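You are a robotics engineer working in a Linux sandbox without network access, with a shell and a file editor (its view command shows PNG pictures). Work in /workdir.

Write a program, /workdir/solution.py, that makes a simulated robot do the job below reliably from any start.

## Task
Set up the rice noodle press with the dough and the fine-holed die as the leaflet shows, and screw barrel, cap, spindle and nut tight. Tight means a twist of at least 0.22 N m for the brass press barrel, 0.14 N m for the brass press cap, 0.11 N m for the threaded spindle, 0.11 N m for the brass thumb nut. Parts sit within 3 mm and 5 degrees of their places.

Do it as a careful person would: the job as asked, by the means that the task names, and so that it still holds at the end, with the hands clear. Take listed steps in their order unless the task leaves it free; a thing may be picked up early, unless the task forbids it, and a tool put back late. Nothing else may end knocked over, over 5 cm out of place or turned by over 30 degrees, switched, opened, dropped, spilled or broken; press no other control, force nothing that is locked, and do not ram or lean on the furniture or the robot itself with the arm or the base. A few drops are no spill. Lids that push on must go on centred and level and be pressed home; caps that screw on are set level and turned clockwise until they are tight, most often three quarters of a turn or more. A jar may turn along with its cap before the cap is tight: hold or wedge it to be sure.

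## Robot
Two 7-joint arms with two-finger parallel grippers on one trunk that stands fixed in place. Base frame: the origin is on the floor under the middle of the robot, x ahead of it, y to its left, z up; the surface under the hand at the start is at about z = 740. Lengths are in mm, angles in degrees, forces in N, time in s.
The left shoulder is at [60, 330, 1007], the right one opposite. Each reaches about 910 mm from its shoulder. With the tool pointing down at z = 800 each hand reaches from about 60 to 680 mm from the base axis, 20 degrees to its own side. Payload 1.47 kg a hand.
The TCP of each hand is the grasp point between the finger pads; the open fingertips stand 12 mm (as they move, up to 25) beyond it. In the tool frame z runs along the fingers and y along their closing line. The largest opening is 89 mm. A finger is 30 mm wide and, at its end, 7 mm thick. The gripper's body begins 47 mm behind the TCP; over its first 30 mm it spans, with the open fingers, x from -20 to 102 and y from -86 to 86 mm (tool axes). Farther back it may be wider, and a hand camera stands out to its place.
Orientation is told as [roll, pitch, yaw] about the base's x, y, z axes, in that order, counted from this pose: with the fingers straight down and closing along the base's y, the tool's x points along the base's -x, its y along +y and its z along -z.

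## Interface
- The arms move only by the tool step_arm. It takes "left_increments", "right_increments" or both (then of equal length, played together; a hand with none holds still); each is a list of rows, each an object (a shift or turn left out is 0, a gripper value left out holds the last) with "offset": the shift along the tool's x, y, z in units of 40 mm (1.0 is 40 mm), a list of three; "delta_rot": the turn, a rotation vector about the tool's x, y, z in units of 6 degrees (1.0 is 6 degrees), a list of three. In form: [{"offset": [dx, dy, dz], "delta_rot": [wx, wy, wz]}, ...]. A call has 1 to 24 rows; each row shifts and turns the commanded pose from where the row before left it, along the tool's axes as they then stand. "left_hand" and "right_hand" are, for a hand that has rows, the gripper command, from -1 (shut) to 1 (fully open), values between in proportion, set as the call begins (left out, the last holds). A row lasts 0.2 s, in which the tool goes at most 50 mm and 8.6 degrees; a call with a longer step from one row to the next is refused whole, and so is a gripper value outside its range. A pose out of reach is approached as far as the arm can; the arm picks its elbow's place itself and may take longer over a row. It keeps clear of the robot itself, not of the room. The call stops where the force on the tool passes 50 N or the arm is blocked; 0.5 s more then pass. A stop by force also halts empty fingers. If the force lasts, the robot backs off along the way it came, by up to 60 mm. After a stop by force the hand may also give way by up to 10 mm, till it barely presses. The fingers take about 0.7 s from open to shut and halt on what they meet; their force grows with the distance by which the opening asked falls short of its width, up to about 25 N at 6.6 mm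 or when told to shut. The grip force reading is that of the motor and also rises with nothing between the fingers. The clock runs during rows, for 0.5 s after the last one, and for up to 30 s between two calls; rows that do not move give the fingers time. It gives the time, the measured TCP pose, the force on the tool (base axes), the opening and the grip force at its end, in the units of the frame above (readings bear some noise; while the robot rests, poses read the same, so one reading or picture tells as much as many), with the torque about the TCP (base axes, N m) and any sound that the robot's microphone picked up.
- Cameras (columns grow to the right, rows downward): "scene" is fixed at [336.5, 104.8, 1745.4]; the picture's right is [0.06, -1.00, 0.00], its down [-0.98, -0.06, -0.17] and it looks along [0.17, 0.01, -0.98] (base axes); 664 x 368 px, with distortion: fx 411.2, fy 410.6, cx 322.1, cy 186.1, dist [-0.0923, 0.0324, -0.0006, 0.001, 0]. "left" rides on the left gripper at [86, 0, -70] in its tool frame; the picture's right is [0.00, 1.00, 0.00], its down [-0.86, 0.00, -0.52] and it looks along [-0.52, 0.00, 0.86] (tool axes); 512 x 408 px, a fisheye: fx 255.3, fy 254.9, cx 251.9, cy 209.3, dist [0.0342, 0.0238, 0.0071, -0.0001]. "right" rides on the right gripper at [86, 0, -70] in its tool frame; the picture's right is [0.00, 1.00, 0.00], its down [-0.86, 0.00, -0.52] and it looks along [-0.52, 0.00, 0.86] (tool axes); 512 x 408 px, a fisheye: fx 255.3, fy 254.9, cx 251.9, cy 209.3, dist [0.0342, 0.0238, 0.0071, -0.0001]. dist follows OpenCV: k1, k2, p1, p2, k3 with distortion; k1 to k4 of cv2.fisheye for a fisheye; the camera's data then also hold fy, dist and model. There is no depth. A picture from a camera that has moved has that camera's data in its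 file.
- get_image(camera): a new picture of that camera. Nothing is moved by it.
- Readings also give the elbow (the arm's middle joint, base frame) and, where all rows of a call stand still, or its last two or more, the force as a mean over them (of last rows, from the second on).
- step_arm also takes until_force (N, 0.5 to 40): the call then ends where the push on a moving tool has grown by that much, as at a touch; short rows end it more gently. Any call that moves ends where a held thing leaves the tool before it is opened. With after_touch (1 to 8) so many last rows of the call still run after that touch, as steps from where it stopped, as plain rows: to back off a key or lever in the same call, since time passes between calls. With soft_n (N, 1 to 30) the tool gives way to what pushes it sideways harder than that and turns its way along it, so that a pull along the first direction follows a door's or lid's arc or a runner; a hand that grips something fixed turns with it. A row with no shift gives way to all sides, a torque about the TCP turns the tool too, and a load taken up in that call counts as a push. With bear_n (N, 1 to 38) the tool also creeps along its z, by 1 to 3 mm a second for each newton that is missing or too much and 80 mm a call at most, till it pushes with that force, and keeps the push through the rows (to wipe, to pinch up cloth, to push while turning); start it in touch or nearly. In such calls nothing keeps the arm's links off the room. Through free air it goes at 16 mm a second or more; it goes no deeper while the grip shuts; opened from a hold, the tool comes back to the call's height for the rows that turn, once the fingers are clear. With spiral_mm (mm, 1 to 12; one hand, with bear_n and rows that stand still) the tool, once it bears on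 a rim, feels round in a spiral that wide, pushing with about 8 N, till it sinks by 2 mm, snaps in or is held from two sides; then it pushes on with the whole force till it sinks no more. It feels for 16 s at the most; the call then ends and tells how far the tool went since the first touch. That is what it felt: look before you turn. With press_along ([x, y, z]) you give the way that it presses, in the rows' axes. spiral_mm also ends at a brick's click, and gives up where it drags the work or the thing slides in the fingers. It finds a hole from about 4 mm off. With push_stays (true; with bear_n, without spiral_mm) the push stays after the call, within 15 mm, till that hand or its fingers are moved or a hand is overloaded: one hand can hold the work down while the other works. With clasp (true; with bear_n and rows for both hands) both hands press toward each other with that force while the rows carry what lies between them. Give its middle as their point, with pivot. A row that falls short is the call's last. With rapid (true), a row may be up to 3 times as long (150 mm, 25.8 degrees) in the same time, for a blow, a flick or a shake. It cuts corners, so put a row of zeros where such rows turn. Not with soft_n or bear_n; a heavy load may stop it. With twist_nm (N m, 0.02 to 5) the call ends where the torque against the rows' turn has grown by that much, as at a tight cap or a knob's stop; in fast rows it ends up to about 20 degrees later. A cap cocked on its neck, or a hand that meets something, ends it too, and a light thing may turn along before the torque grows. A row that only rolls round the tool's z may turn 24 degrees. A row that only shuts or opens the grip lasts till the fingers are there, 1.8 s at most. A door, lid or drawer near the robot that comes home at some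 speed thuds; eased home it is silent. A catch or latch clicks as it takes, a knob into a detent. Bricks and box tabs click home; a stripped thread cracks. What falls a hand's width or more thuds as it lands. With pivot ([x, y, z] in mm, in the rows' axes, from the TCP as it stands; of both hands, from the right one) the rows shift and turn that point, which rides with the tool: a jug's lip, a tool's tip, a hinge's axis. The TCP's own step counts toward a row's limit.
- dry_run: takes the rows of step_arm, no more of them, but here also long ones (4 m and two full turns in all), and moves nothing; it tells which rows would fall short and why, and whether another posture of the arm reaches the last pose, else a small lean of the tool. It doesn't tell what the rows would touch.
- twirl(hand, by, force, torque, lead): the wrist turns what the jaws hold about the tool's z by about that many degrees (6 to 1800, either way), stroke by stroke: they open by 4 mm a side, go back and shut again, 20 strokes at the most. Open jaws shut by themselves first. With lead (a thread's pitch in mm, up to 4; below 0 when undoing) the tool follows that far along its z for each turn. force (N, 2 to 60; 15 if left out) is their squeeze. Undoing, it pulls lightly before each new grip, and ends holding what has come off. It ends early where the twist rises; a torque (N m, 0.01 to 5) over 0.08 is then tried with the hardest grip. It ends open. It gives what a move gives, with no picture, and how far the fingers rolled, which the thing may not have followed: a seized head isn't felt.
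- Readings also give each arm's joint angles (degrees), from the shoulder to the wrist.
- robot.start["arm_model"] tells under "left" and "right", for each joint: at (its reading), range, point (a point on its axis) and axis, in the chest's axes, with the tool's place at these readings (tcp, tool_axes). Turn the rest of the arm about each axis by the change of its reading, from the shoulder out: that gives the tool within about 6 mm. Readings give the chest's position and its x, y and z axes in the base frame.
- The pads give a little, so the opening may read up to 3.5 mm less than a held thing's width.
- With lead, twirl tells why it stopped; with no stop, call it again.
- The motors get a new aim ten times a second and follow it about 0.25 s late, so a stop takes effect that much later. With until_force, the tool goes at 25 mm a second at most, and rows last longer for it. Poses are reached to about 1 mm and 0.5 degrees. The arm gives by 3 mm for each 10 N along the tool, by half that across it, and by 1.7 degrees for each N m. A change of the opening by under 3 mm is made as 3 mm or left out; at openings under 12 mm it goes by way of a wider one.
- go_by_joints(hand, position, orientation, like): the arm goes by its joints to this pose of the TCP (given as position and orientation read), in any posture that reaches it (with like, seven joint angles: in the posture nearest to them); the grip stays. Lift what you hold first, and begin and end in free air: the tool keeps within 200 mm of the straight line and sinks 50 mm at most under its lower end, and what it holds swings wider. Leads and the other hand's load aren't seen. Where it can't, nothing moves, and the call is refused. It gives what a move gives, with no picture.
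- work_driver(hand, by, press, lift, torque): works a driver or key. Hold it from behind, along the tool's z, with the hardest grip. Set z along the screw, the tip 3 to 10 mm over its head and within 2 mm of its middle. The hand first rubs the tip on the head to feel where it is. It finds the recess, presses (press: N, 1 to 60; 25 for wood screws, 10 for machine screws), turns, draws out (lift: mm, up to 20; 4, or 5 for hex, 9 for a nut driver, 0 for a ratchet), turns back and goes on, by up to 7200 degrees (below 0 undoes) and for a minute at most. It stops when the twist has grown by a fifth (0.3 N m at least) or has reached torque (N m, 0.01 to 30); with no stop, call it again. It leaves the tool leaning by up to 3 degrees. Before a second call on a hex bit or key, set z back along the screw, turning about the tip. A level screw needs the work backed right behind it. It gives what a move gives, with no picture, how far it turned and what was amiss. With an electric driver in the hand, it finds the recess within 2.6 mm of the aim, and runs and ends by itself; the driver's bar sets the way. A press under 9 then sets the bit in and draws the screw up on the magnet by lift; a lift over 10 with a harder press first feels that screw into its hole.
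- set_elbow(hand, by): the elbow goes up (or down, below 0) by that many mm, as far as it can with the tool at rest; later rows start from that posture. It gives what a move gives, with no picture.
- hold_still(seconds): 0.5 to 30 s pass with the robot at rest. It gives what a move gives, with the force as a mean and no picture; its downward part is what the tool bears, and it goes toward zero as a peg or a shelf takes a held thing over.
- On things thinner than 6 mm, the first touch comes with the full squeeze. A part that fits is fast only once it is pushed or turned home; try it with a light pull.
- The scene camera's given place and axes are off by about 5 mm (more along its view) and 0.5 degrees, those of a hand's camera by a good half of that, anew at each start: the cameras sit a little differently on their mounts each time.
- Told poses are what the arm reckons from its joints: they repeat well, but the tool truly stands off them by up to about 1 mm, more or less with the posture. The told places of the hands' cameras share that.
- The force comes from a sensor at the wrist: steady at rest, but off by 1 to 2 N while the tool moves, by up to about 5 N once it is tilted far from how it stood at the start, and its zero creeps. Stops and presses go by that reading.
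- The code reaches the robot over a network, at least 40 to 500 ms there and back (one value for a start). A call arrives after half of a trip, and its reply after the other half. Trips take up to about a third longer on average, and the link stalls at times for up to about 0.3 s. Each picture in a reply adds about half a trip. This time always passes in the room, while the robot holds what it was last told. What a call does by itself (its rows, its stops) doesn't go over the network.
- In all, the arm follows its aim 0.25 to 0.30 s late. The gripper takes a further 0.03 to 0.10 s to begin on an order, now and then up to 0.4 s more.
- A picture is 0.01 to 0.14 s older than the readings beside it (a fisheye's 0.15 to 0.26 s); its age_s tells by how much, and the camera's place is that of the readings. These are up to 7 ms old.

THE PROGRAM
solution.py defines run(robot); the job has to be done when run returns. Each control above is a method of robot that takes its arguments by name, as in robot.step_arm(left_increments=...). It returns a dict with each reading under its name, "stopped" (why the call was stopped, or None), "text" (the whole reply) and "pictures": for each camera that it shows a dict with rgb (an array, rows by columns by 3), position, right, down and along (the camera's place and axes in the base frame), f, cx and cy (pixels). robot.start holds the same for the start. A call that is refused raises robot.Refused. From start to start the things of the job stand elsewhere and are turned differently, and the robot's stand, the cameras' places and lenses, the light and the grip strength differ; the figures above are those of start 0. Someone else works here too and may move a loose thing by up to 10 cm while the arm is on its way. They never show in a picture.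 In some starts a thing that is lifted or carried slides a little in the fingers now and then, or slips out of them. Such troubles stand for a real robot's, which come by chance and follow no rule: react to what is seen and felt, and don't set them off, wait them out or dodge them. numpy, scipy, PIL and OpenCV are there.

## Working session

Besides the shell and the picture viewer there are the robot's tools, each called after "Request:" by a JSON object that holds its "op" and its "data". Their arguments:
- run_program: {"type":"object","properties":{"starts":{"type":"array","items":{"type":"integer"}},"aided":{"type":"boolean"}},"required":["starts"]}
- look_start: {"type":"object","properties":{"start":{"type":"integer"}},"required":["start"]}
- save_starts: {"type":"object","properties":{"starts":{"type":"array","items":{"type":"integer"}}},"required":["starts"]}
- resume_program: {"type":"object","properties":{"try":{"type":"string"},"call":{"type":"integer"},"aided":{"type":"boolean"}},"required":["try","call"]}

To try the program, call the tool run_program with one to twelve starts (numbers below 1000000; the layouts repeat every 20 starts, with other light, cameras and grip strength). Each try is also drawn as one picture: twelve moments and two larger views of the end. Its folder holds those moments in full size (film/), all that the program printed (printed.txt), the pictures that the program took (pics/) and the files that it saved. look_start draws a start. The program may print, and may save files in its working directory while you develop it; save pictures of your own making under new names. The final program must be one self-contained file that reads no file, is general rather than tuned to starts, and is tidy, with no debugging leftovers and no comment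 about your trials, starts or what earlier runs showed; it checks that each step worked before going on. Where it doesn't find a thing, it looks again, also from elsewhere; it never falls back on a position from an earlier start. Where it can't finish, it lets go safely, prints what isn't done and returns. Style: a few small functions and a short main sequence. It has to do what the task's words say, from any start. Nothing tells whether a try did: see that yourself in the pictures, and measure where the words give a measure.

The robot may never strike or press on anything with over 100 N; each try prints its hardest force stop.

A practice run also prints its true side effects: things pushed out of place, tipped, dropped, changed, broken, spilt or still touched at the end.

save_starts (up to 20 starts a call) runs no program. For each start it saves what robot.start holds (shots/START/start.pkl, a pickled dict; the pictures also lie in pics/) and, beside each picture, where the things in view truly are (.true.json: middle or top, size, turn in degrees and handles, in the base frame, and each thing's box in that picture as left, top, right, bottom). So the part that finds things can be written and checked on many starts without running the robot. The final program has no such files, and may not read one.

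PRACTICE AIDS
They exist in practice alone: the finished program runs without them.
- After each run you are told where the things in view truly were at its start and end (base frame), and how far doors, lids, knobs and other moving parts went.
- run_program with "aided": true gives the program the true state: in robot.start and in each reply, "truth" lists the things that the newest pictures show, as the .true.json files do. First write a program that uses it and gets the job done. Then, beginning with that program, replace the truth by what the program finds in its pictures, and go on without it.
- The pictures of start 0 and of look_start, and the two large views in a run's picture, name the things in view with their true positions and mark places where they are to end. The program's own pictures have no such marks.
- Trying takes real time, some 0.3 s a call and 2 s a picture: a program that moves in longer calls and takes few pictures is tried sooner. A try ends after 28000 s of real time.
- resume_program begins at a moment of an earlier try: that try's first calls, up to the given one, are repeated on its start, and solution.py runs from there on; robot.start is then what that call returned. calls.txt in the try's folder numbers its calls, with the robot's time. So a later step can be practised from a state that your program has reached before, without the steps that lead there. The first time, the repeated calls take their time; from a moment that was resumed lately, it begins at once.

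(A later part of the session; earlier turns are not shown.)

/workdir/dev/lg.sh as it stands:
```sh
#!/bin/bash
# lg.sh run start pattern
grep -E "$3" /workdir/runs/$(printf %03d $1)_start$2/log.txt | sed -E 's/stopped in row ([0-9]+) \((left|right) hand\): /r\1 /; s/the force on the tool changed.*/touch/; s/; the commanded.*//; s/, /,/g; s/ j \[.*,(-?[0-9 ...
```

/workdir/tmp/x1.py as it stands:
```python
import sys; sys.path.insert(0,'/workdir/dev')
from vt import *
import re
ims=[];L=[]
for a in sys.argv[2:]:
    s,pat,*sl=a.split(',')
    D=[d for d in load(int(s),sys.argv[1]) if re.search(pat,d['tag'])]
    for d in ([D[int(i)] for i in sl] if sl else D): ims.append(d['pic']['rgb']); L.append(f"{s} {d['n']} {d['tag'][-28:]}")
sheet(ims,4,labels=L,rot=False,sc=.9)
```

Request:
{"op": "run_program", "data": {"starts": [40,41,42,43,44,45,46,47,48,49,51,55], "aided": true}}

```text
start 40: the program ran to its end; ended at 1467 s after 753 calls; force stops 0; side effects: none; picture: runs/024_start40/film.png
truly, at the start (base frame, mm): three-legged press stand middle [625.0, 89.0, 787.0], turned -87.0 degrees; fine-holed die middle [380.0, 205.0, 763.0], turned 85.0 degrees; rice dough roll middle [480.0, 137.0, 771.0], turned 93.0 degrees; steel piston middle [672.0, -47.0, 755.0], turned -137.0 degrees; press crank middle [490.0, 27.0, 765.0], turned -97.0 degrees; brass press barrel middle [625.0, 240.0, 785.0], turned 24.0 degrees; brass press cap middle [562.0, -47.0, 757.0], turned -11.0 degrees; threaded spindle middle [366.0, 44.0, 796.0], turned 85.0 degrees; brass thumb nut middle [449.0, -106.0, 747.0], turned 103.0 degrees; tiffin spoon middle [392.0, 368.0, 811.0], turned -90.0 degrees; tiffin fork middle [456.0, 368.0, 811.0], turned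 -90.0 degrees; wide-holed die middle [373.0, 123.0, 763.0], turned 85.0 degrees; star die middle [387.0, 287.0, 763.0], turned 85.0 degrees; wooden die board middle [377.0, 169.0, 758.0], turned -95.0 degrees; folded blue t-shirt middle [439.0, -337.0, 771.0], turned -89.0 degrees; folded blue t-shirt middle [449.0, -333.0, 750.0], turned -91.0 degrees
truly, at the end (base frame, mm): three-legged press stand middle [625.0, 89.0, 787.0], turned -87.0 degrees; press crank middle [655.0, 89.0, 1009.0], turned 0.0 degrees; brass press barrel middle [621.0, 88.0, 868.0], turned 76.0 degrees; brass press cap middle [621.0, 88.0, 918.0], turned 164.0 degrees; threaded spindle middle [621.0, 88.0, 957.0], turned -177.0 degrees; brass thumb nut middle [621.0, 88.0, 1002.0], turned -72.0 degrees; tiffin spoon middle [392.0, 368.0, 811.0], turned -90.0 degrees; tiffin fork middle [456.0, 368.0, 811.0], turned -90.0 degrees; folded blue t-shirt middle [439.0, -337.0, 771.0], turned -89.0 degrees; teal cup lid middle [399.0, 472.0, 746.0], turned 90.0 degrees; wooden cutlery block middle [424.0, 370.0, 758.0], turned -90.0 degrees; sauce cup middle [484.0, 472.0, 755.0], turned 90.0 degrees; teal cup lid middle [399.0, 558.0, 746.0], turned 90.0 degrees; stew cup middle [484.0, 558.0, 755.0], turned 90.0 degrees; folded blue t-shirt middle [449.0, -333.0, 750.0], turned -91.0 degrees; star die middle [389.0, 283.0, 763.0], turned 85.0 degrees
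TROUBLE 91 163.8 die:bring_to_press>line_up DROPPED
TROUBLE 247 438.5 dough:bring_to_press>line_up DROPPED
TROUBLE 341 626.4 piston:bring_to_press>line_up DROPPED
TROUBLE 553 1051.4 crank:bring_to_press the crank needs another grip
TROUBLE 592 1132.3 crank:bring_to_press>set_in the crank met nothing
calls 753 time 1466.9 cpu 49

start 41: the program ran to its end; ended at 2046 s after 958 calls; force stops 0; side effects: press spindle was dropped, not set down; press barrel was dropped, not set down; press crank was dropped, not set down; picture: runs/024_start41/film.png
truly, at the start (base frame, mm): three-legged press stand middle [530.0, 16.0, 787.0], turned -90.0 degrees; fine-holed die middle [327.0, 115.0, 763.0], turned 95.0 degrees; rice dough roll middle [474.0, 167.0, 771.0], turned 112.0 degrees; steel piston middle [665.0, -63.0, 755.0], turned 158.0 degrees; press crank middle [447.0, -124.0, 765.0], turned 89.0 degrees; brass press barrel middle [609.0, 198.0, 785.0], turned 23.0 degrees; brass press cap middle [544.0, -125.0, 757.0], turned 15.0 degrees; threaded spindle middle [340.0, -45.0, 796.0], turned 95.0 degrees; brass thumb nut middle [683.0, 96.0, 747.0], turned 32.0 degrees; tiffin fork middle [406.0, 318.0, 811.0], turned -90.0 degrees; tiffin spoon middle [342.0, 318.0, 811.0], turned -90.0 degrees; star die middle [320.0, 197.0, 763.0], turned 95.0 degrees; folded blue t-shirt middle [389.0, -387.0, 771.0], turned -89.0 degrees; wooden cutlery block middle [374.0, 320.0, 758.0], turned -90.0 degrees; folded blue t-shirt middle [399.0, -382.0, 750.0], turned -91.0 degrees; small steel saucer middle [474.0, 167.0, 745.0], turned 112.0 degrees
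truly, at the end (base frame, mm): three-legged press stand middle [530.0, 15.0, 787.0], turned -90.0 degrees; press crank middle [447.0, -213.0, 751.0], turned 43.0 degrees; brass press barrel middle [526.0, 15.0, 868.0], turned 51.0 degrees; brass press cap middle [526.0, 15.0, 918.0], turned -69.0 degrees; threaded spindle middle [526.0, 15.0, 957.0], turned 64.0 degrees; brass thumb nut middle [683.0, 96.0, 747.0], turned 32.0 degrees; tiffin fork middle [406.0, 318.0, 811.0], turned -90.0 degrees; tiffin spoon middle [342.0, 318.0, 811.0], turned -90.0 degrees; folded blue t-shirt middle [389.0, -387.0, 771.0], turned -89.0 degrees; sauce cup middle [434.0, 422.0, 755.0], turned 90.0 degrees; stew cup middle [434.0, 508.0, 755.0], turned 90.0 degrees; teal cup lid middle [349.0, 422.0, 746.0], turned 90.0 degrees; folded blue t-shirt middle [399.0, -382.0, 750.0], turned -91.0 degrees; teal cup lid middle [349.0, 508.0, 746.0], turned 90.0 degrees; wooden cutlery block middle [374.0, 320.0, 758.0], turned -90.0 degrees; tiffin carrier frame middle [529.0, 625.0, 838.0], turned -90.0 degrees
TROUBLE 100 136.1 barrel:bring_to_press>line_up DROPPED
SLID 311 514.4 cap:bring_to_press>line_up>line_up>look [0.  0.  4.8] [ 0. -0.  0.]
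TROUBLE 366 599.8 spindle:bring_to_press>line_up DROPPED
TROUBLE 419 719.2 spindle:pick>hand_over>present>travel stopped in row 4 (left hand): the held thing left the tool; 
TROUBLE 499 886.0 spindle:pick>pick_toppled>feel_down the fingers find no room beside a fallen part
TROUBLE 643 1157.4 crank:bring_to_press>line_up DROPPED
TROUBLE 717 1355.8 crank:pick>hand_over>close_on the fingers did not close on the crank
TROUBLE 795 1579.6 crank:pick>hand_over>close_on the fingers did not close on the crank
TROUBLE 873 1798.6 crank:pick>hand_over>close_on the fingers did not close on the crank
TROUBLE 949 2015.3 crank:pick>hand_over>close_on the fingers did not close on the crank
Not fitted: crank, nut (the fingers did not close on the crank).
calls 958 time 2046.4 cpu 757

start 42: the program ran to its end; ended at 1971 s after 1077 calls; force stops 0; side effects: none; picture: runs/024_start42/film.png
truly, at the start (base frame, mm): three-legged press stand middle [588.0, 23.0, 787.0], turned -88.0 degrees; fine-holed die middle [365.0, 61.0, 763.0], turned 86.0 degrees; rice dough roll middle [473.0, 177.0, 771.0], turned 110.0 degrees; steel piston middle [641.0, -130.0, 755.0], turned -38.0 degrees; press crank middle [442.0, -81.0, 765.0], turned -102.0 degrees; brass press barrel middle [602.0, 190.0, 785.0], turned -166.0 degrees; brass press cap middle [528.0, -134.0, 757.0], turned 74.0 degrees; threaded spindle middle [355.0, -100.0, 796.0], turned 86.0 degrees; brass thumb nut middle [284.0, -53.0, 747.0], turned -103.0 degrees; tiffin fork middle [406.0, 318.0, 811.0], turned -90.0 degrees; tiffin spoon middle [342.0, 318.0, 811.0], turned -90.0 degrees; star die middle [370.0, 142.0, 763.0], turned 86.0 degrees; small steel saucer middle [473.0, 177.0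, 745.0], turned 110.0 degrees; wooden cutlery block middle [374.0, 320.0, 758.0], turned -90.0 degrees; folded blue t-shirt middle [389.0, -387.0, 771.0], turned -89.0 degrees; tiffin carrier lid middle [524.0, 310.0, 754.0], turned 90.0 degrees
truly, at the end (base frame, mm): three-legged press stand middle [588.0, 23.0, 787.0], turned -88.0 degrees; steel piston middle [583.0, 23.0, 893.0], turned -91.0 degrees; press crank middle [595.0, -9.0, 1009.0], turned -72.0 degrees; brass press barrel middle [584.0, 23.0, 868.0], turned -69.0 degrees; brass press cap middle [584.0, 23.0, 918.0], turned -82.0 degrees; threaded spindle middle [584.0, 23.0, 957.0], turned 111.0 degrees; brass thumb nut middle [584.0, 23.0, 1002.0], turned -107.0 degrees; tiffin fork middle [406.0, 318.0, 811.0], turned -90.0 degrees; tiffin spoon middle [342.0, 318.0, 811.0], turned -90.0 degrees; folded blue t-shirt middle [389.0, -387.0, 771.0], turned -89.0 degrees; sauce cup middle [434.0, 422.0, 755.0], turned 90.0 degrees; stew cup middle [434.0, 508.0, 755.0], turned 90.0 degrees; teal cup lid middle [349.0, 422.0, 746.0], turned 90.0 degrees; folded blue t-shirt middle [399.0, -382.0, 750.0], turned -91.0 degrees; teal cup lid middle [349.0, 508.0, 746.0], turned 90.0 degrees; wooden cutlery block middle [374.0, 320.0, 758.0], turned -90.0 degrees
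TROUBLE 78 113.8 die:bring_to_press>line_up DROPPED
TROUBLE 146 233.4 die:pick>pick_upright>close_on the fingers did not close on the die
TROUBLE 226 386.6 die:pick>pick_upright>close_on the fingers did not close on the die
TROUBLE 300 529.2 die:pick>pick_upright>close_on the fingers did not close on the die
SLID 409 711.7 barrel:bring_to_press>line_up>line_up>look [0.  0.  8.4] [ 0.  0. -0.]
TROUBLE 468 805.2 dough:bring_to_press>line_up DROPPED
TROUBLE 566 979.9 piston:bring_to_press>line_up DROPPED
TROUBLE 710 1274.0 cap:bring_to_press>line_up>line_up>travel stopped in row 1 (right hand): the held thing left the tool;
TROUBLE 766 1406.8 cap:bring_to_press>line_up>line_up>travel stopped in row 6 (right hand): the held thing left the tool;
SLID 828 1548.1 cap:bring_to_press>line_up>line_up>look [0.  0.  4.1] [0. 0. 0.]
calls 1077 time 1971.3 cpu 114

start 43: the program ran to its end; ended at 1966 s after 979 calls; force stops 0; side effects: none; picture: runs/024_start43/film.png
truly, at the start (base frame, mm): three-legged press stand middle [538.0, 37.0, 787.0], turned -83.0 degrees; fine-holed die middle [386.0, 72.0, 763.0], turned 92.0 degrees; rice dough roll middle [560.0, 191.0, 771.0], turned 93.0 degrees; steel piston middle [634.0, -101.0, 755.0], turned -119.0 degrees; press crank middle [399.0, -196.0, 765.0], turned 129.0 degrees; brass press barrel middle [668.0, 189.0, 785.0], turned -149.0 degrees; brass press cap middle [531.0, -105.0, 757.0], turned 152.0 degrees; threaded spindle middle [391.0, -89.0, 796.0], turned 92.0 degrees; brass thumb nut middle [470.0, 209.0, 747.0], turned 31.0 degrees; tiffin spoon middle [392.0, 318.0, 811.0], turned -90.0 degrees; tiffin fork middle [456.0, 318.0, 811.0], turned -90.0 degrees; star die middle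 [384.0, 154.0, 763.0], turned 92.0 degrees; wooden cutlery block middle [424.0, 320.0, 758.0], turned -90.0 degrees; wide-holed die middle [389.0, -10.0, 763.0], turned 92.0 degrees; small steel saucer middle [560.0, 191.0, 745.0], turned 93.0 degrees; tiffin carrier lid middle [574.0, 310.0, 754.0], turned 90.0 degrees
truly, at the end (base frame, mm): three-legged press stand middle [552.0, 27.0, 787.0], turned -87.0 degrees; press crank middle [558.0, -10.0, 1005.0], turned -74.0 degrees; brass press barrel middle [548.0, 27.0, 868.0], turned -55.0 degrees; brass press cap middle [548.0, 27.0, 918.0], turned 65.0 degrees; threaded spindle middle [548.0, 27.0, 957.0], turned -74.0 degrees; brass thumb nut middle [437.0, -32.0, 752.0], turned -110.0 degrees; tiffin spoon middle [391.0, 321.0, 811.0], turned -87.0 degrees; tiffin fork middle [454.0, 329.0, 811.0], turned -87.0 degrees; folded blue t-shirt middle [439.0, -387.0, 771.0], turned -89.0 degrees; teal cup lid middle [399.0, 422.0, 746.0], turned 90.0 degrees; sauce cup middle [484.0, 422.0, 755.0], turned 90.0 degrees; teal cup lid middle [399.0, 508.0, 746.0], turned 90.0 degrees; stew cup middle [484.0, 508.0, 755.0], turned 90.0 degrees; folded blue t-shirt middle [449.0, -383.0, 750.0], turned -91.0 degrees; wooden cutlery block middle [423.0, 326.0, 758.0], turned -88.0 degrees; carrier handle middle [444.0, 625.0, 764.0], turned -90.0 degrees
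TROUBLE 72 106.9 die:bring_to_press>line_up DROPPED
TROUBLE 144 223.1 die:bring_to_press>set_in>height the die slipped out
TROUBLE 239 379.1 dough:bring_to_press>line_up DROPPED
TROUBLE 324 536.8 dough:pick>hand_over>close_on the fingers did not close on the dough
SLID 418 725.8 dough:bring_to_press>line_up>line_up>look [-0.   0.   3.8] [-0. -0. -0.]
TROUBLE 524 897.0 spindle:bring_to_press>line_up>line_up>travel stopped in row 6 (right hand): the held thing left the tool;
TROUBLE 592 1049.0 spindle:pick>pick_toppled>feel_down the fingers find no room beside a fallen part
SLID 684 1242.3 spindle:bring_to_press>line_up>line_up>look [-0.   0.   3.6] [ 0. -0.  0.]
TROUBLE 775 1408.5 nut:bring_to_press>line_up DROPPED
TROUBLE 824 1539.4 nut:pick>pick_upright>hover the nut is not where it seemed to be
TROUBLE 873 1671.7 nut:pick>pick_upright>hover the nut is not where it seemed to be
TROUBLE 922 1806.2 nut:pick>pick_upright>hover the nut is not where it seemed to be
TROUBLE 976 1958.7 nut:pick>pick_upright>hover the nut is not where it seemed to be
Not fitted: nut (the nut is not where it seemed to be).
calls 979 time 1965.7 cpu 197

start 44: the program ran to its end; ended at 949 s after 457 calls; force stops 0; side effects: none; picture: runs/024_start44/film.png
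truly, at the start (base frame, mm): three-legged press stand middle [511.0, 39.0, 787.0], turned -90.0 degrees; fine-holed die middle [332.0, 62.0, 763.0], turned 98.0 degrees; rice dough roll middle [444.0, 175.0, 771.0], turned 91.0 degrees; steel piston middle [623.0, -154.0, 755.0], turned 93.0 degrees; press crank middle [413.0, -164.0, 765.0], turned -4.0 degrees; brass press barrel middle [632.0, 245.0, 785.0], turned -108.0 degrees; brass press cap middle [537.0, -98.0, 757.0], turned 52.0 degrees; threaded spindle middle [354.0, -97.0, 796.0], turned 98.0 degrees; brass thumb nut middle [582.0, 159.0, 747.0], turned -95.0 degrees; tiffin fork middle [406.0, 318.0, 811.0], turned -90.0 degrees; tiffin spoon middle [342.0, 318.0, 811.0], turned -90.0 degrees; wooden cutlery block middle [374.0, 320.0, 758.0], turned -90.0 degrees; small steel saucer middle [444.0, 175.0, 745.0], turned 91.0 degrees; tiffin carrier lid middle [524.0, 310.0, 754.0], turned 90.0 degrees; star die middle [321.0, 144.0, 763.0], turned 98.0 degrees; sauce cup middle [434.0, 422.0, 755.0], turned 90.0 degrees
truly, at the end (base frame, mm): three-legged press stand middle [511.0, 39.0, 787.0], turned -90.0 degrees; fine-holed die middle [507.0, 38.0, 821.0], turned 86.0 degrees; rice dough roll middle [444.0, 175.0, 771.0], turned 91.0 degrees; steel piston middle [623.0, -154.0, 755.0], turned 93.0 degrees; press crank middle [413.0, -164.0, 765.0], turned -4.0 degrees; brass press barrel middle [603.0, 78.0, 766.0], turned -157.0 degrees; brass press cap middle [537.0, -98.0, 757.0], turned 52.0 degrees; threaded spindle middle [353.0, -100.0, 796.0], turned 97.0 degrees; brass thumb nut middle [582.0, 159.0, 747.0], turned -95.0 degrees; tiffin fork middle [406.0, 318.0, 811.0],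 turned -90.0 degrees; tiffin spoon middle [342.0, 318.0, 811.0], turned -90.0 degrees; folded blue t-shirt middle [389.0, -387.0, 771.0], turned -89.0 degrees; sauce cup middle [434.0, 422.0, 755.0], turned 90.0 degrees; stew cup middle [434.0, 508.0, 755.0], turned 90.0 degrees; teal cup lid middle [349.0, 422.0, 746.0], turned 90.0 degrees; folded blue t-shirt middle [399.0, -383.0, 750.0], turned -91.0 degrees
TROUBLE 74 116.4 die:bring_to_press>line_up DROPPED
TROUBLE 177 296.4 barrel:bring_to_press>line_up DROPPED
TROUBLE 245 463.5 barrel:pick>pick_toppled>feel_down the fingers find no room beside a fallen part
TROUBLE 315 629.2 barrel:pick>pick_toppled>feel_down the fingers find no room beside a fallen part
TROUBLE 385 786.2 barrel:pick>pick_toppled>feel_down the fingers find no room beside a fallen part
TROUBLE 454 942.6 barrel:pick>pick_toppled>feel_down the fingers find no room beside a fallen part
Not fitted: barrel, dough, piston, cap, spindle, crank, nut (the fingers find no room beside a fallen part).
calls 457 time 949.2 cpu 130

start 45: the program ran to its end; ended at 2877 s after 1331 calls; force stops 0; side effects: press saucer tipped; picture: runs/024_start45/film.png
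truly, at the start (base frame, mm): three-legged press stand middle [570.0, -63.0, 787.0], turned -83.0 degrees; fine-holed die middle [338.0, 17.0, 763.0], turned 94.0 degrees; rice dough roll middle [468.0, 84.0, 771.0], turned 82.0 degrees; steel piston middle [626.0, -217.0, 755.0], turned -112.0 degrees; press crank middle [404.0, -268.0, 765.0], turned 40.0 degrees; brass press barrel middle [596.0, 65.0, 785.0], turned 178.0 degrees; brass press cap middle [543.0, -233.0, 757.0], turned -72.0 degrees; threaded spindle middle [349.0, -144.0, 796.0], turned 94.0 degrees; brass thumb nut middle [446.0, -39.0, 747.0], turned 61.0 degrees; tiffin fork middle [406.0, 218.0, 811.0], turned -90.0 degrees; tiffin spoon middle [342.0, 218.0, 811.0], turned -90.0 degrees; star die middle [332.0, 99.0, 763.0], turned 94.0 degrees; wide-holed die middle [343.0, -65.0, 763.0], turned 94.0 degrees; small steel saucer middle [468.0, 84.0, 745.0], turned 82.0 degrees; wooden die board middle [340.0, -19.0, 758.0], turned -86.0 degrees; folded blue t-shirt middle [389.0, -487.0, 771.0], turned -89.0 degrees
truly, at the end (base frame, mm): three-legged press stand middle [570.0, -63.0, 787.0], turned -83.0 degrees; press crank middle [587.0, -38.0, 1009.0], turned 50.0 degrees; brass press barrel middle [566.0, -64.0, 868.0], turned -111.0 degrees; brass press cap middle [566.0, -64.0, 918.0], turned -162.0 degrees; threaded spindle middle [566.0, -64.0, 957.0], turned -127.0 degrees; brass thumb nut middle [566.0, -64.0, 1002.0], turned -110.0 degrees; folded blue t-shirt middle [389.0, -487.0, 771.0], turned -89.0 degrees; tiffin carrier frame middle [529.0, 525.0, 838.0], turned -90.0 degrees; stew cup middle [434.0, 408.0, 755.0], turned 90.0 degrees; carrier handle middle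 [394.0, 525.0, 764.0], turned -90.0 degrees; folded blue t-shirt middle [399.0, -482.0, 750.0], turned -91.0 degrees; teal cup lid middle [349.0, 408.0, 746.0], turned 90.0 degrees; tiffin fork middle [406.0, 218.0, 811.0], turned -90.0 degrees; sauce cup middle [434.0, 322.0, 755.0], turned 90.0 degrees; tiffin spoon middle [342.0, 218.0, 811.0], turned -90.0 degrees; teal cup lid middle [349.0, 322.0, 746.0], turned 90.0 degrees
TROUBLE 155 240.4 dough:bring_to_press>line_up DROPPED
TROUBLE 251 417.4 piston:bring_to_press>line_up DROPPED
TROUBLE 494 973.3 piston:pick>find_part the piston is nowhere to be seen
TROUBLE 741 1551.9 piston:pick>pick_upright>hover>travel stopped in row 9 (right hand): the force on the tool changed
TROUBLE 962 1947.2 nut:bring_to_press>line_up DROPPED
TROUBLE 1046 2170.2 nut:pick>pick_upright>hover the nut is not where it seemed to be
TROUBLE 1139 2427.0 nut:bring_to_press>line_up>line_up>travel stopped in row 7 (right hand): the held thing left the tool;
TROUBLE 1194 2570.8 nut:pick>hand_over>present>travel stopped in row 13 (right hand): the held thing left the tool
calls 1331 time 2876.6 cpu 248

start 46: the program ran to its end; ended at 1249 s after 726 calls; force stops 0; side effects: none; picture: runs/024_start46/film.png
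truly, at the start (base frame, mm): three-legged press stand middle [609.0, 28.0, 787.0], turned -85.0 degrees; fine-holed die middle [395.0, 162.0, 763.0], turned 95.0 degrees; rice dough roll middle [509.0, 180.0, 771.0], turned 90.0 degrees; steel piston middle [669.0, -108.0, 755.0], turned -86.0 degrees; press crank middle [426.0, -119.0, 765.0], turned -48.0 degrees; brass press barrel middle [690.0, 193.0, 785.0], turned -86.0 degrees; brass press cap middle [603.0, 189.0, 757.0], turned -14.0 degrees; threaded spindle middle [409.0, 2.0, 796.0], turned 95.0 degrees; brass thumb nut middle [530.0, -142.0, 747.0], turned 169.0 degrees; tiffin spoon middle [392.0, 318.0, 811.0], turned -90.0 degrees; tiffin fork middle [456.0, 318.0, 811.0], turned -90.0 degrees; wide-holed die middle [402.0, 80.0, 763.0], turned 95.0 degrees; star die middle [387.0, 244.0, 763.0], turned 95.0 degrees; wooden die board middle [398.0, 126.0, 758.0], turned -85.0 degrees; small steel saucer middle [509.0, 180.0, 745.0], turned 90.0 degrees; wooden cutlery block middle [424.0, 320.0, 758.0], turned -90.0 degrees
truly, at the end (base frame, mm): three-legged press stand middle [609.0, 29.0, 787.0], turned -85.0 degrees; press crank middle [576.0, 47.0, 1009.0], turned 147.0 degrees; brass press barrel middle [605.0, 29.0, 868.0], turned -24.0 degrees; brass press cap middle [605.0, 29.0, 918.0], turned 160.0 degrees; threaded spindle middle [605.0, 29.0, 957.0], turned -120.0 degrees; brass thumb nut middle [605.0, 29.0, 1002.0], turned 0.0 degrees; tiffin spoon middle [392.0, 318.0, 811.0], turned -90.0 degrees; tiffin fork middle [456.0, 318.0, 811.0], turned -90.0 degrees; folded blue t-shirt middle [439.0, -387.0, 771.0], turned -89.0 degrees; teal cup lid middle [399.0, 422.0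, 746.0], turned 90.0 degrees; sauce cup middle [484.0, 422.0, 755.0], turned 90.0 degrees; teal cup lid middle [399.0, 508.0, 746.0], turned 90.0 degrees; stew cup middle [484.0, 508.0, 755.0], turned 90.0 degrees; folded blue t-shirt middle [449.0, -382.0, 750.0], turned -91.0 degrees; wooden cutlery block middle [424.0, 320.0, 758.0], turned -90.0 degrees; carrier handle middle [444.0, 625.0, 764.0], turned -90.0 degrees
TROUBLE 162 228.5 dough:bring_to_press>line_up DROPPED
SLID 256 399.5 dough:bring_to_press>line_up>line_up>look [ 0.  -0.   3.9] [-0. -0.  0.]
TROUBLE 283 439.1 piston:bring_to_press>line_up DROPPED
TROUBLE 421 693.0 cap:bring_to_press>line_up DROPPED
calls 726 time 1249.0 cpu 73

start 47: the program ran to its end; ended at 1346 s after 752 calls; force stops 0; side effects: press die on the floor; picture: runs/024_start47/film.png
truly, at the start (base frame, mm): three-legged press stand middle [573.0, 18.0, 787.0], turned -90.0 degrees; fine-holed die middle [313.0, 21.0, 763.0], turned 91.0 degrees; rice dough roll middle [487.0, 161.0, 771.0], turned 96.0 degrees; steel piston middle [629.0, -142.0, 755.0], turned -164.0 degrees; press crank middle [399.0, -58.0, 765.0], turned -91.0 degrees; brass press barrel middle [625.0, 161.0, 785.0], turned 130.0 degrees; brass press cap middle [503.0, -120.0, 757.0], turned 121.0 degrees; threaded spindle middle [317.0, -140.0, 796.0], turned 91.0 degrees; brass thumb nut middle [375.0, 194.0, 747.0], turned 112.0 degrees; tiffin fork middle [406.0, 318.0, 811.0], turned -90.0 degrees; tiffin spoon middle [342.0, 318.0, 811.0], turned -90.0 degrees; small steel saucer middle [487.0, 161.0, 745.0], turned 96.0 degrees; wooden cutlery block middle [374.0, 320.0, 758.0], turned -90.0 degrees; star die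 middle [312.0, 103.0, 763.0], turned 91.0 degrees; tiffin carrier lid middle [524.0, 310.0, 754.0], turned 90.0 degrees; wide-holed die middle [315.0, -61.0, 763.0], turned 91.0 degrees
truly, at the end (base frame, mm): three-legged press stand middle [573.0, 18.0, 787.0], turned -90.0 degrees; fine-holed die middle [264.0, -1.0, 1.0], turned 92.0 degrees; rice dough roll middle [487.0, 161.0, 771.0], turned 96.0 degrees; steel piston middle [629.0, -142.0, 755.0], turned -164.0 degrees; press crank middle [399.0, -58.0, 765.0], turned -91.0 degrees; brass press barrel middle [625.0, 161.0, 785.0], turned 130.0 degrees; brass press cap middle [503.0, -120.0, 757.0], turned 121.0 degrees; threaded spindle middle [317.0, -140.0, 796.0], turned 91.0 degrees; brass thumb nut middle [375.0, 194.0, 747.0], turned 112.0 degrees; tiffin fork middle [406.0, 318.0, 811.0], turned -90.0 degrees; tiffin spoon middle [342.0, 318.0, 811.0], turned -90.0 degrees; folded blue t-shirt middle [389.0, -387.0, 771.0], turned -89.0 degrees; sauce cup middle [434.0, 422.0, 755.0], turned 90.0 degrees; stew cup middle [434.0, 508.0, 755.0], turned 90.0 degrees; folded blue t-shirt middle [399.0, -382.0, 750.0], turned -91.0 degrees; teal cup lid middle [349.0, 422.0, 746.0], turned 90.0 degrees
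TROUBLE 71 96.3 die:bring_to_press>line_up DROPPED
TROUBLE 256 435.1 die:pick>find_part the die is nowhere to be seen
TROUBLE 464 807.3 die:pick>find_part the die is nowhere to be seen
TROUBLE 654 1161.4 die:pick>find_part the die is nowhere to be seen
TROUBLE 749 1339.7 die:pick>pick_upright>hover the die is not where it seemed to be
Not fitted: die, barrel, dough, piston, cap, spindle, crank, nut (the die is not where it seemed to be).
calls 752 time 1345.8 cpu 35

start 48: the program ran to its end; ended at 1489 s after 715 calls; force stops 0; side effects: none; picture: runs/024_start48/film.png
truly, at the start (base frame, mm): three-legged press stand middle [555.0, 30.0, 787.0], turned -86.0 degrees; fine-holed die middle [341.0, 70.0, 763.0], turned 93.0 degrees; rice dough roll middle [447.0, 177.0, 771.0], turned 97.0 degrees; steel piston middle [643.0, -116.0, 755.0], turned -117.0 degrees; press crank middle [451.0, -125.0, 765.0], turned -82.0 degrees; brass press barrel middle [600.0, 166.0, 785.0], turned -118.0 degrees; brass press cap middle [534.0, -117.0, 757.0], turned 105.0 degrees; threaded spindle middle [349.0, -91.0, 796.0], turned 93.0 degrees; brass thumb nut middle [425.0, 81.0, 747.0], turned -168.0 degrees; tiffin fork middle [406.0, 318.0, 811.0], turned -90.0 degrees; tiffin spoon middle [342.0, 318.0, 811.0], turned -90.0 degrees; star die middle [337.0, 152.0, 763.0], turned 93.0 degrees; small steel saucer middle [447.0, 177.0, 745.0], turned 97.0 degrees; wooden cutlery block middle [374.0, 320.0, 758.0], turned -90.0 degrees; tiffin carrier lid middle [524.0, 310.0, 754.0], turned 90.0 degrees; wooden die board middle [343.0, 34.0, 758.0], turned -87.0 degrees
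truly, at the end (base frame, mm): three-legged press stand middle [555.0, 30.0, 787.0], turned -86.0 degrees; press crank middle [585.0, 30.0, 1010.0], turned 0.0 degrees; brass press barrel middle [550.0, 30.0, 868.0], turned 152.0 degrees; brass press cap middle [550.0, 30.0, 918.0], turned -103.0 degrees; threaded spindle middle [550.0, 30.0, 957.0], turned 3.0 degrees; brass thumb nut middle [551.0, 30.0, 1002.0], turned 170.0 degrees; tiffin fork middle [406.0, 318.0, 811.0], turned -90.0 degrees; tiffin spoon middle [342.0, 318.0, 811.0], turned -90.0 degrees; folded blue t-shirt middle [389.0, -387.0, 771.0], turned -89.0 degrees; sauce cup middle [434.0, 422.0, 755.0], turned 90.0 degrees; stew cup middle [434.0, 508.0, 755.0], turned 90.0 degrees; teal cup lid middle [349.0, 422.0, 746.0], turned 90.0 degrees; folded blue t-shirt middle [399.0, -382.0, 750.0], turned -91.0 degrees; teal cup lid middle [349.0, 508.0, 746.0], turned 90.0 degrees; wooden cutlery block middle [374.0, 320.0, 758.0], turned -90.0 degrees; tiffin carrier frame middle [529.0, 625.0, 838.0], turned -90.0 degrees
TROUBLE 78 135.2 die:bring_to_press>line_up DROPPED
TROUBLE 356 661.2 spindle:bring_to_press>line_up DROPPED
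TROUBLE 504 984.0 crank:bring_to_press>line_up DROPPED
TROUBLE 570 1202.0 crank:bring_to_press the crank needs another grip
calls 715 time 1488.4 cpu 205

start 49: the program ran to its end; ended at 1685 s after 825 calls; force stops 0; side effects: none; picture: runs/024_start49/film.png
truly, at the start (base frame, mm): three-legged press stand middle [548.0, 30.0, 787.0], turned 76.0 degrees; fine-holed die middle [327.0, 48.0, 763.0], turned 95.0 degrees; rice dough roll middle [468.0, 190.0, 771.0], turned 94.0 degrees; steel piston middle [570.0, -130.0, 755.0], turned -103.0 degrees; press crank middle [409.0, -14.0, 765.0], turned 99.0 degrees; brass press barrel middle [636.0, 239.0, 785.0], turned -96.0 degrees; brass press cap middle [478.0, -122.0, 757.0], turned -37.0 degrees; threaded spindle middle [341.0, -113.0, 796.0], turned 95.0 degrees; brass thumb nut middle [345.0, 244.0, 747.0], turned -18.0 degrees; tiffin fork middle [406.0, 318.0, 811.0], turned -90.0 degrees; tiffin spoon middle [342.0, 318.0, 811.0], turned -90.0 degrees; wooden cutlery block middle [374.0, 320.0, 758.0], turned -90.0 degrees; star die middle [319.0, 129.0, 763.0], turned 95.0 degrees; wide-holed die middle [334.0, -34.0, 763.0], turned 95.0 degrees; small steel saucer middle [468.0, 190.0, 745.0], turned 94.0 degrees; tiffin carrier lid middle [524.0, 310.0, 754.0], turned 90.0 degrees
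truly, at the end (base frame, mm): three-legged press stand middle [548.0, 30.0, 787.0], turned 76.0 degrees; rice dough roll middle [466.0, 190.0, 771.0], turned 98.0 degrees; steel piston middle [570.0, -130.0, 755.0], turned -103.0 degrees; press crank middle [409.0, -14.0, 765.0], turned 99.0 degrees; brass press barrel middle [552.0, 29.0, 868.0], turned -54.0 degrees; brass press cap middle [478.0, -122.0, 757.0], turned -37.0 degrees; threaded spindle middle [341.0, -113.0, 796.0], turned 95.0 degrees; brass thumb nut middle [345.0, 244.0, 747.0], turned -18.0 degrees; tiffin fork middle [406.0, 318.0, 811.0], turned -90.0 degrees; tiffin spoon middle [342.0, 318.0, 811.0], turned -90.0 degrees; folded blue t-shirt middle [389.0, -387.0, 771.0], turned -89.0 degrees; sauce cup middle [434.0, 422.0, 755.0], turned 90.0 degrees; stew cup middle [434.0, 508.0, 755.0], turned 90.0 degrees; folded blue t-shirt middle [399.0, -382.0, 750.0], turned -91.0 degrees; teal cup lid middle [349.0, 422.0, 746.0], turned 90.0 degrees; teal cup lid middle [349.0, 508.0, 746.0], turned 90.0 degrees
TROUBLE 102 128.4 barrel:bring_to_press>line_up DROPPED
TROUBLE 272 491.6 barrel:screw the barrel does not get tight
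TROUBLE 469 917.9 barrel:screw the barrel does not get tight
TROUBLE 695 1403.2 barrel:screw the barrel does not get tight
TROUBLE 821 1678.2 barrel:screw the barrel does not get tight
Not fitted: barrel, dough, piston, cap, spindle, crank, nut (the barrel does not get tight).
calls 825 time 1684.8 cpu 191

start 51: the program ran to its end; ended at 1338 s after 691 calls; force stops 0; side effects: none; picture: runs/024_start51/film.png
truly, at the start (base frame, mm): three-legged press stand middle [504.0, 84.0, 787.0], turned -88.0 degrees; fine-holed die middle [360.0, 142.0, 763.0], turned 93.0 degrees; rice dough roll middle [489.0, 236.0, 771.0], turned 85.0 degrees; steel piston middle [624.0, -15.0, 755.0], turned 89.0 degrees; press crank middle [428.0, -70.0, 765.0], turned -90.0 degrees; brass press barrel middle [589.0, 250.0, 785.0], turned -167.0 degrees; brass press cap middle [502.0, -59.0, 757.0], turned -84.0 degrees; threaded spindle middle [369.0, -19.0, 796.0], turned 93.0 degrees; brass thumb nut middle [288.0, 25.0, 747.0], turned -75.0 degrees; tiffin fork middle [406.0, 368.0, 811.0], turned -90.0 degrees; tiffin spoon middle [342.0, 368.0, 811.0], turned -90.0 degrees; wooden cutlery block middle [374.0, 370.0, 758.0], turned -90.0 degrees; star die middle [355.0, 224.0, 763.0], turned 93.0 degrees; small steel saucer middle [489.0, 236.0, 745.0], turned 85.0 degrees; tiffin carrier lid middle [524.0, 360.0, 754.0], turned 90.0 degrees; sauce cup middle [434.0, 472.0, 755.0], turned 90.0 degrees
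truly, at the end (base frame, mm): three-legged press stand middle [546.0, 119.0, 787.0], turned -82.0 degrees; press crank middle [566.0, 142.0, 1009.0], turned 44.0 degrees; brass press barrel middle [542.0, 118.0, 868.0], turned -66.0 degrees; brass press cap middle [542.0, 118.0, 918.0], turned 56.0 degrees; threaded spindle middle [542.0, 118.0, 957.0], turned -44.0 degrees; brass thumb nut middle [542.0, 118.0, 1002.0], turned 13.0 degrees; tiffin fork middle [406.0, 368.0, 811.0], turned -90.0 degrees; tiffin spoon middle [342.0, 368.0, 811.0], turned -90.0 degrees; sauce cup middle [434.0, 472.0, 755.0], turned 90.0 degrees; folded blue t-shirt middle [389.0, -337.0, 771.0], turned -89.0 degrees; wooden cutlery block middle [374.0, 370.0, 758.0], turned -90.0 degrees; teal cup lid middle [349.0, 472.0, 746.0], turned 90.0 degrees; stew cup middle [434.0, 558.0, 755.0], turned 90.0 degrees; folded blue t-shirt middle [399.0, -332.0, 750.0], turned -91.0 degrees; teal cup lid middle [349.0, 558.0, 746.0], turned 90.0 degrees; tiffin carrier lid middle [524.0, 360.0, 754.0], turned 90.0 degrees
TROUBLE 24 35.9 :survey>calibrate the views of the stand disagree
TROUBLE 139 222.6 barrel:bring_to_press>line_up DROPPED
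TROUBLE 319 584.6 piston:bring_to_press>line_up DROPPED
TROUBLE 474 891.7 spindle:bring_to_press>line_up DROPPED
calls 691 time 1337.9 cpu 82

start 55: the program ran to its end; ended at 706 s after 367 calls; force stops 0; side effects: press piston is still touched; picture: runs/024_start55/film.png
truly, at the start (base frame, mm): three-legged press stand middle [606.0, -24.0, 787.0], turned -86.0 degrees; fine-holed die middle [381.0, -21.0, 763.0], turned 84.0 degrees; rice dough roll middle [492.0, 138.0, 771.0], turned 87.0 degrees; steel piston middle [686.0, -177.0, 755.0], turned 58.0 degrees; press crank middle [469.0, -128.0, 765.0], turned -104.0 degrees; brass press barrel middle [614.0, 151.0, 785.0], turned 101.0 degrees; brass press cap middle [561.0, -165.0, 757.0], turned 73.0 degrees; threaded spindle middle [365.0, -181.0, 796.0], turned 84.0 degrees; brass thumb nut middle [681.0, 124.0, 747.0], turned 40.0 degrees; tiffin fork middle [456.0, 268.0, 811.0], turned -90.0 degrees; tiffin spoon middle [392.0, 268.0, 811.0], turned -90.0 degrees; wide-holed die middle [373.0, -103.0, 763.0], turned 84.0 degrees; star die middle [389.0, 60.0, 763.0], turned 84.0 degrees; small steel saucer middle [492.0, 138.0, 745.0], turned 87.0 degrees; wooden cutlery block middle [424.0, 270.0, 758.0], turned -90.0 degrees; wooden die board middle [377.0, -57.0, 758.0], turned -96.0 degrees
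truly, at the end (base frame, mm): three-legged press stand middle [606.0, -24.0, 787.0], turned -86.0 degrees; rice dough roll middle [601.0, -24.0, 850.0], turned 73.0 degrees; steel piston middle [392.0, -457.0, 1065.0], turned -53.0 degrees; press crank middle [469.0, -128.0, 765.0], turned -104.0 degrees; brass press barrel middle [602.0, -25.0, 868.0], turned -118.0 degrees; brass press cap middle [561.0, -165.0, 757.0], turned 73.0 degrees; threaded spindle middle [365.0, -181.0, 796.0], turned 84.0 degrees; brass thumb nut middle [681.0, 124.0, 747.0], turned 40.0 degrees; folded blue t-shirt middle [439.0, -437.0, 771.0], turned -89.0 degrees; tiffin spoon middle [392.0, 268.0, 811.0], turned -90.0 degrees; tiffin fork middle [456.0, 268.0, 811.0], turned -90.0 degrees; teal cup lid middle [399.0, 458.0, 746.0], turned 90.0 degrees; folded blue t-shirt middle [449.0, -432.0, 750.0], turned -91.0 degrees; stew cup middle [484.0, 458.0, 755.0], turned 90.0 degrees; teal cup lid middle [399.0, 372.0, 746.0], turned 90.0 degrees; sauce cup middle [484.0, 372.0, 755.0], turned 90.0 degrees
TROUBLE 71 121.5 die:bring_to_press>line_up DROPPED
TROUBLE 296 552.7 piston:bring_to_press>line_up DROPPED
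Not fitted: piston, cap, spindle, crank, nut (it found no way there; nothing moved).
calls 366 time 705.9 cpu 28
```

```bash
cd /workdir; for s in 49 41 51; do dev/lg.sh 24 $s 'LOOK.*barrel:(bring|pick>pick_topp)' 300 | sed -E 's/ring.*known \[[^]]*\]//' | head -2; done; dev/lg.sh 24 49 '^(20[0-9]|21[0-4]) .*(set_in|screw>roll)' 150 | cut -d' ' -f1,3,5- | head -5;  dev/lg.sh 24 41 '^(70[0-9]|71[0-7]) .*(LOOK|close_on)' 260 | sed -E 's/ring.*known \[[^]]*\]//'; dev/lg.sh 24 43 'LOOK.*nut:pick>pick_upright>hover' 260 | sed -E 's/ring.*known \[[^]]*\]//' | sed -n 2p; python tmp/x1.py 24 49,barrel:pick.pick_topp,0 49,barrel.*look_closely,0 41,crank:pick.pick_topp,0 41,crank:pick.hand_over,0,1 43,nut.*look_closely,1 43,nut.*hover,1 44,barrel.*look_closely,1
```

```text
152 LOOK 35 barrel:pick>pick_toppled  TRUE [552.0,224.0,766.0] bottom -8.0 tilt 90 yaw -80.0 rel [-6.8 0.4 10.8]
196 LOOK 40 barrel:b TRUE [552.0,31.0,904.0] bottom 119.0 tilt 180 yaw -75.0 rel [ 1.8 0.2 27.2]
149 LOOK 35 barrel:pick>pick_toppled  TRUE [479.0,155.0,766.0] bottom -9.0 tilt 90 yaw 139.0 rel [-11.9 -0.3 13.3]
193 LOOK 40 barrel:b TRUE [525.0,16.0,904.0] bottom 119.0 tilt 0 yaw 43.0 rel [ 0.2 -1.2 26.7]
188 LOOK 45 barrel:pick>pick_toppled  TRUE [622.0,209.0,766.0] bottom -9.0 tilt 90 yaw -140.0 rel [-12.3 0.7 15. ]
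230 LOOK 50 barrel:b TRUE [542.0,117.0,903.0] bottom 118.0 tilt 0 yaw -55.0 rel [ 0.6 -0.5 27.3]
200 barrel:bring_to_press>set_in>lower>move [552.3,28.1,895.0] [-0.3,-0.2,-84.2] F [-0.1,-0.5,-1.8] T [0.01,-0.11,-0.02] w 52.0 23.5 j7 135 !!
201 barrel:screw>roll [552.8,28.3,894.9] [0.0,0.1,-9.9] F [0.5,-0.7,-0.3] T [0.03,-0.04,-0.02] w 51.5 24.0 j7 -132
203 barrel:screw>roll [552.1,28.9,893.8] [-0.1,-0.2,-87.8] F [0.2,0.5,0.3] T [-0.06,0.0,-0.02] w 59.5 0.0 j7 130
207 barrel:screw>roll [552.7,28.2,899.4] [-0.1,0.2,-7.9] F [-0.1,0.3,2.2] T [-0.07,-0.09,0.01] w 51.5 23.2 j7 -133
209 barrel:screw>roll [552.7,28.4,898.5] [0.1,-0.1,-85.0] F [0.1,-0.1,0.2] T [0.0,-0.02,-0.02] w 60.0 0.1 j7 130
713 LOOK 116 crank:pick>hand_over  TRUE [416.0,-4.0,1039.0] bottom 272.0 tilt 45 yaw 178.0 rel [34.8 -6.5 17.6]
715 LOOK 117 crank:pick>hand_over  TRUE [416.0,-4.0,1039.0] bottom 272.0 tilt 45 yaw 178.0 rel [ 10.6 -36.9 15.1]
716 1352.6 crank:pick>hand_over>close_on>grip l [380.6,5.2,1054.8] [44.8,1.1,178.2] F [4.5,16.0,18.6] T [-0.7,0.26,-0.05] w 41.1 17.8 j7 1
717 1355.8 crank:pick>hand_over>close_on>grip l [383.1,10.4,1064.8] [45.4,1.8,178.4] F [0.8,1.4,3.7] T [0.09,0.1,-0.02] w 46.0 1.7 j7 1
824 LOOK 139 nut:pick>pick_upright>hover  TRUE [437.0,-32.0,752.0] bottom -3.0 tilt 90 yaw -110.0 rel [-12.2 1.8 43.4]
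```

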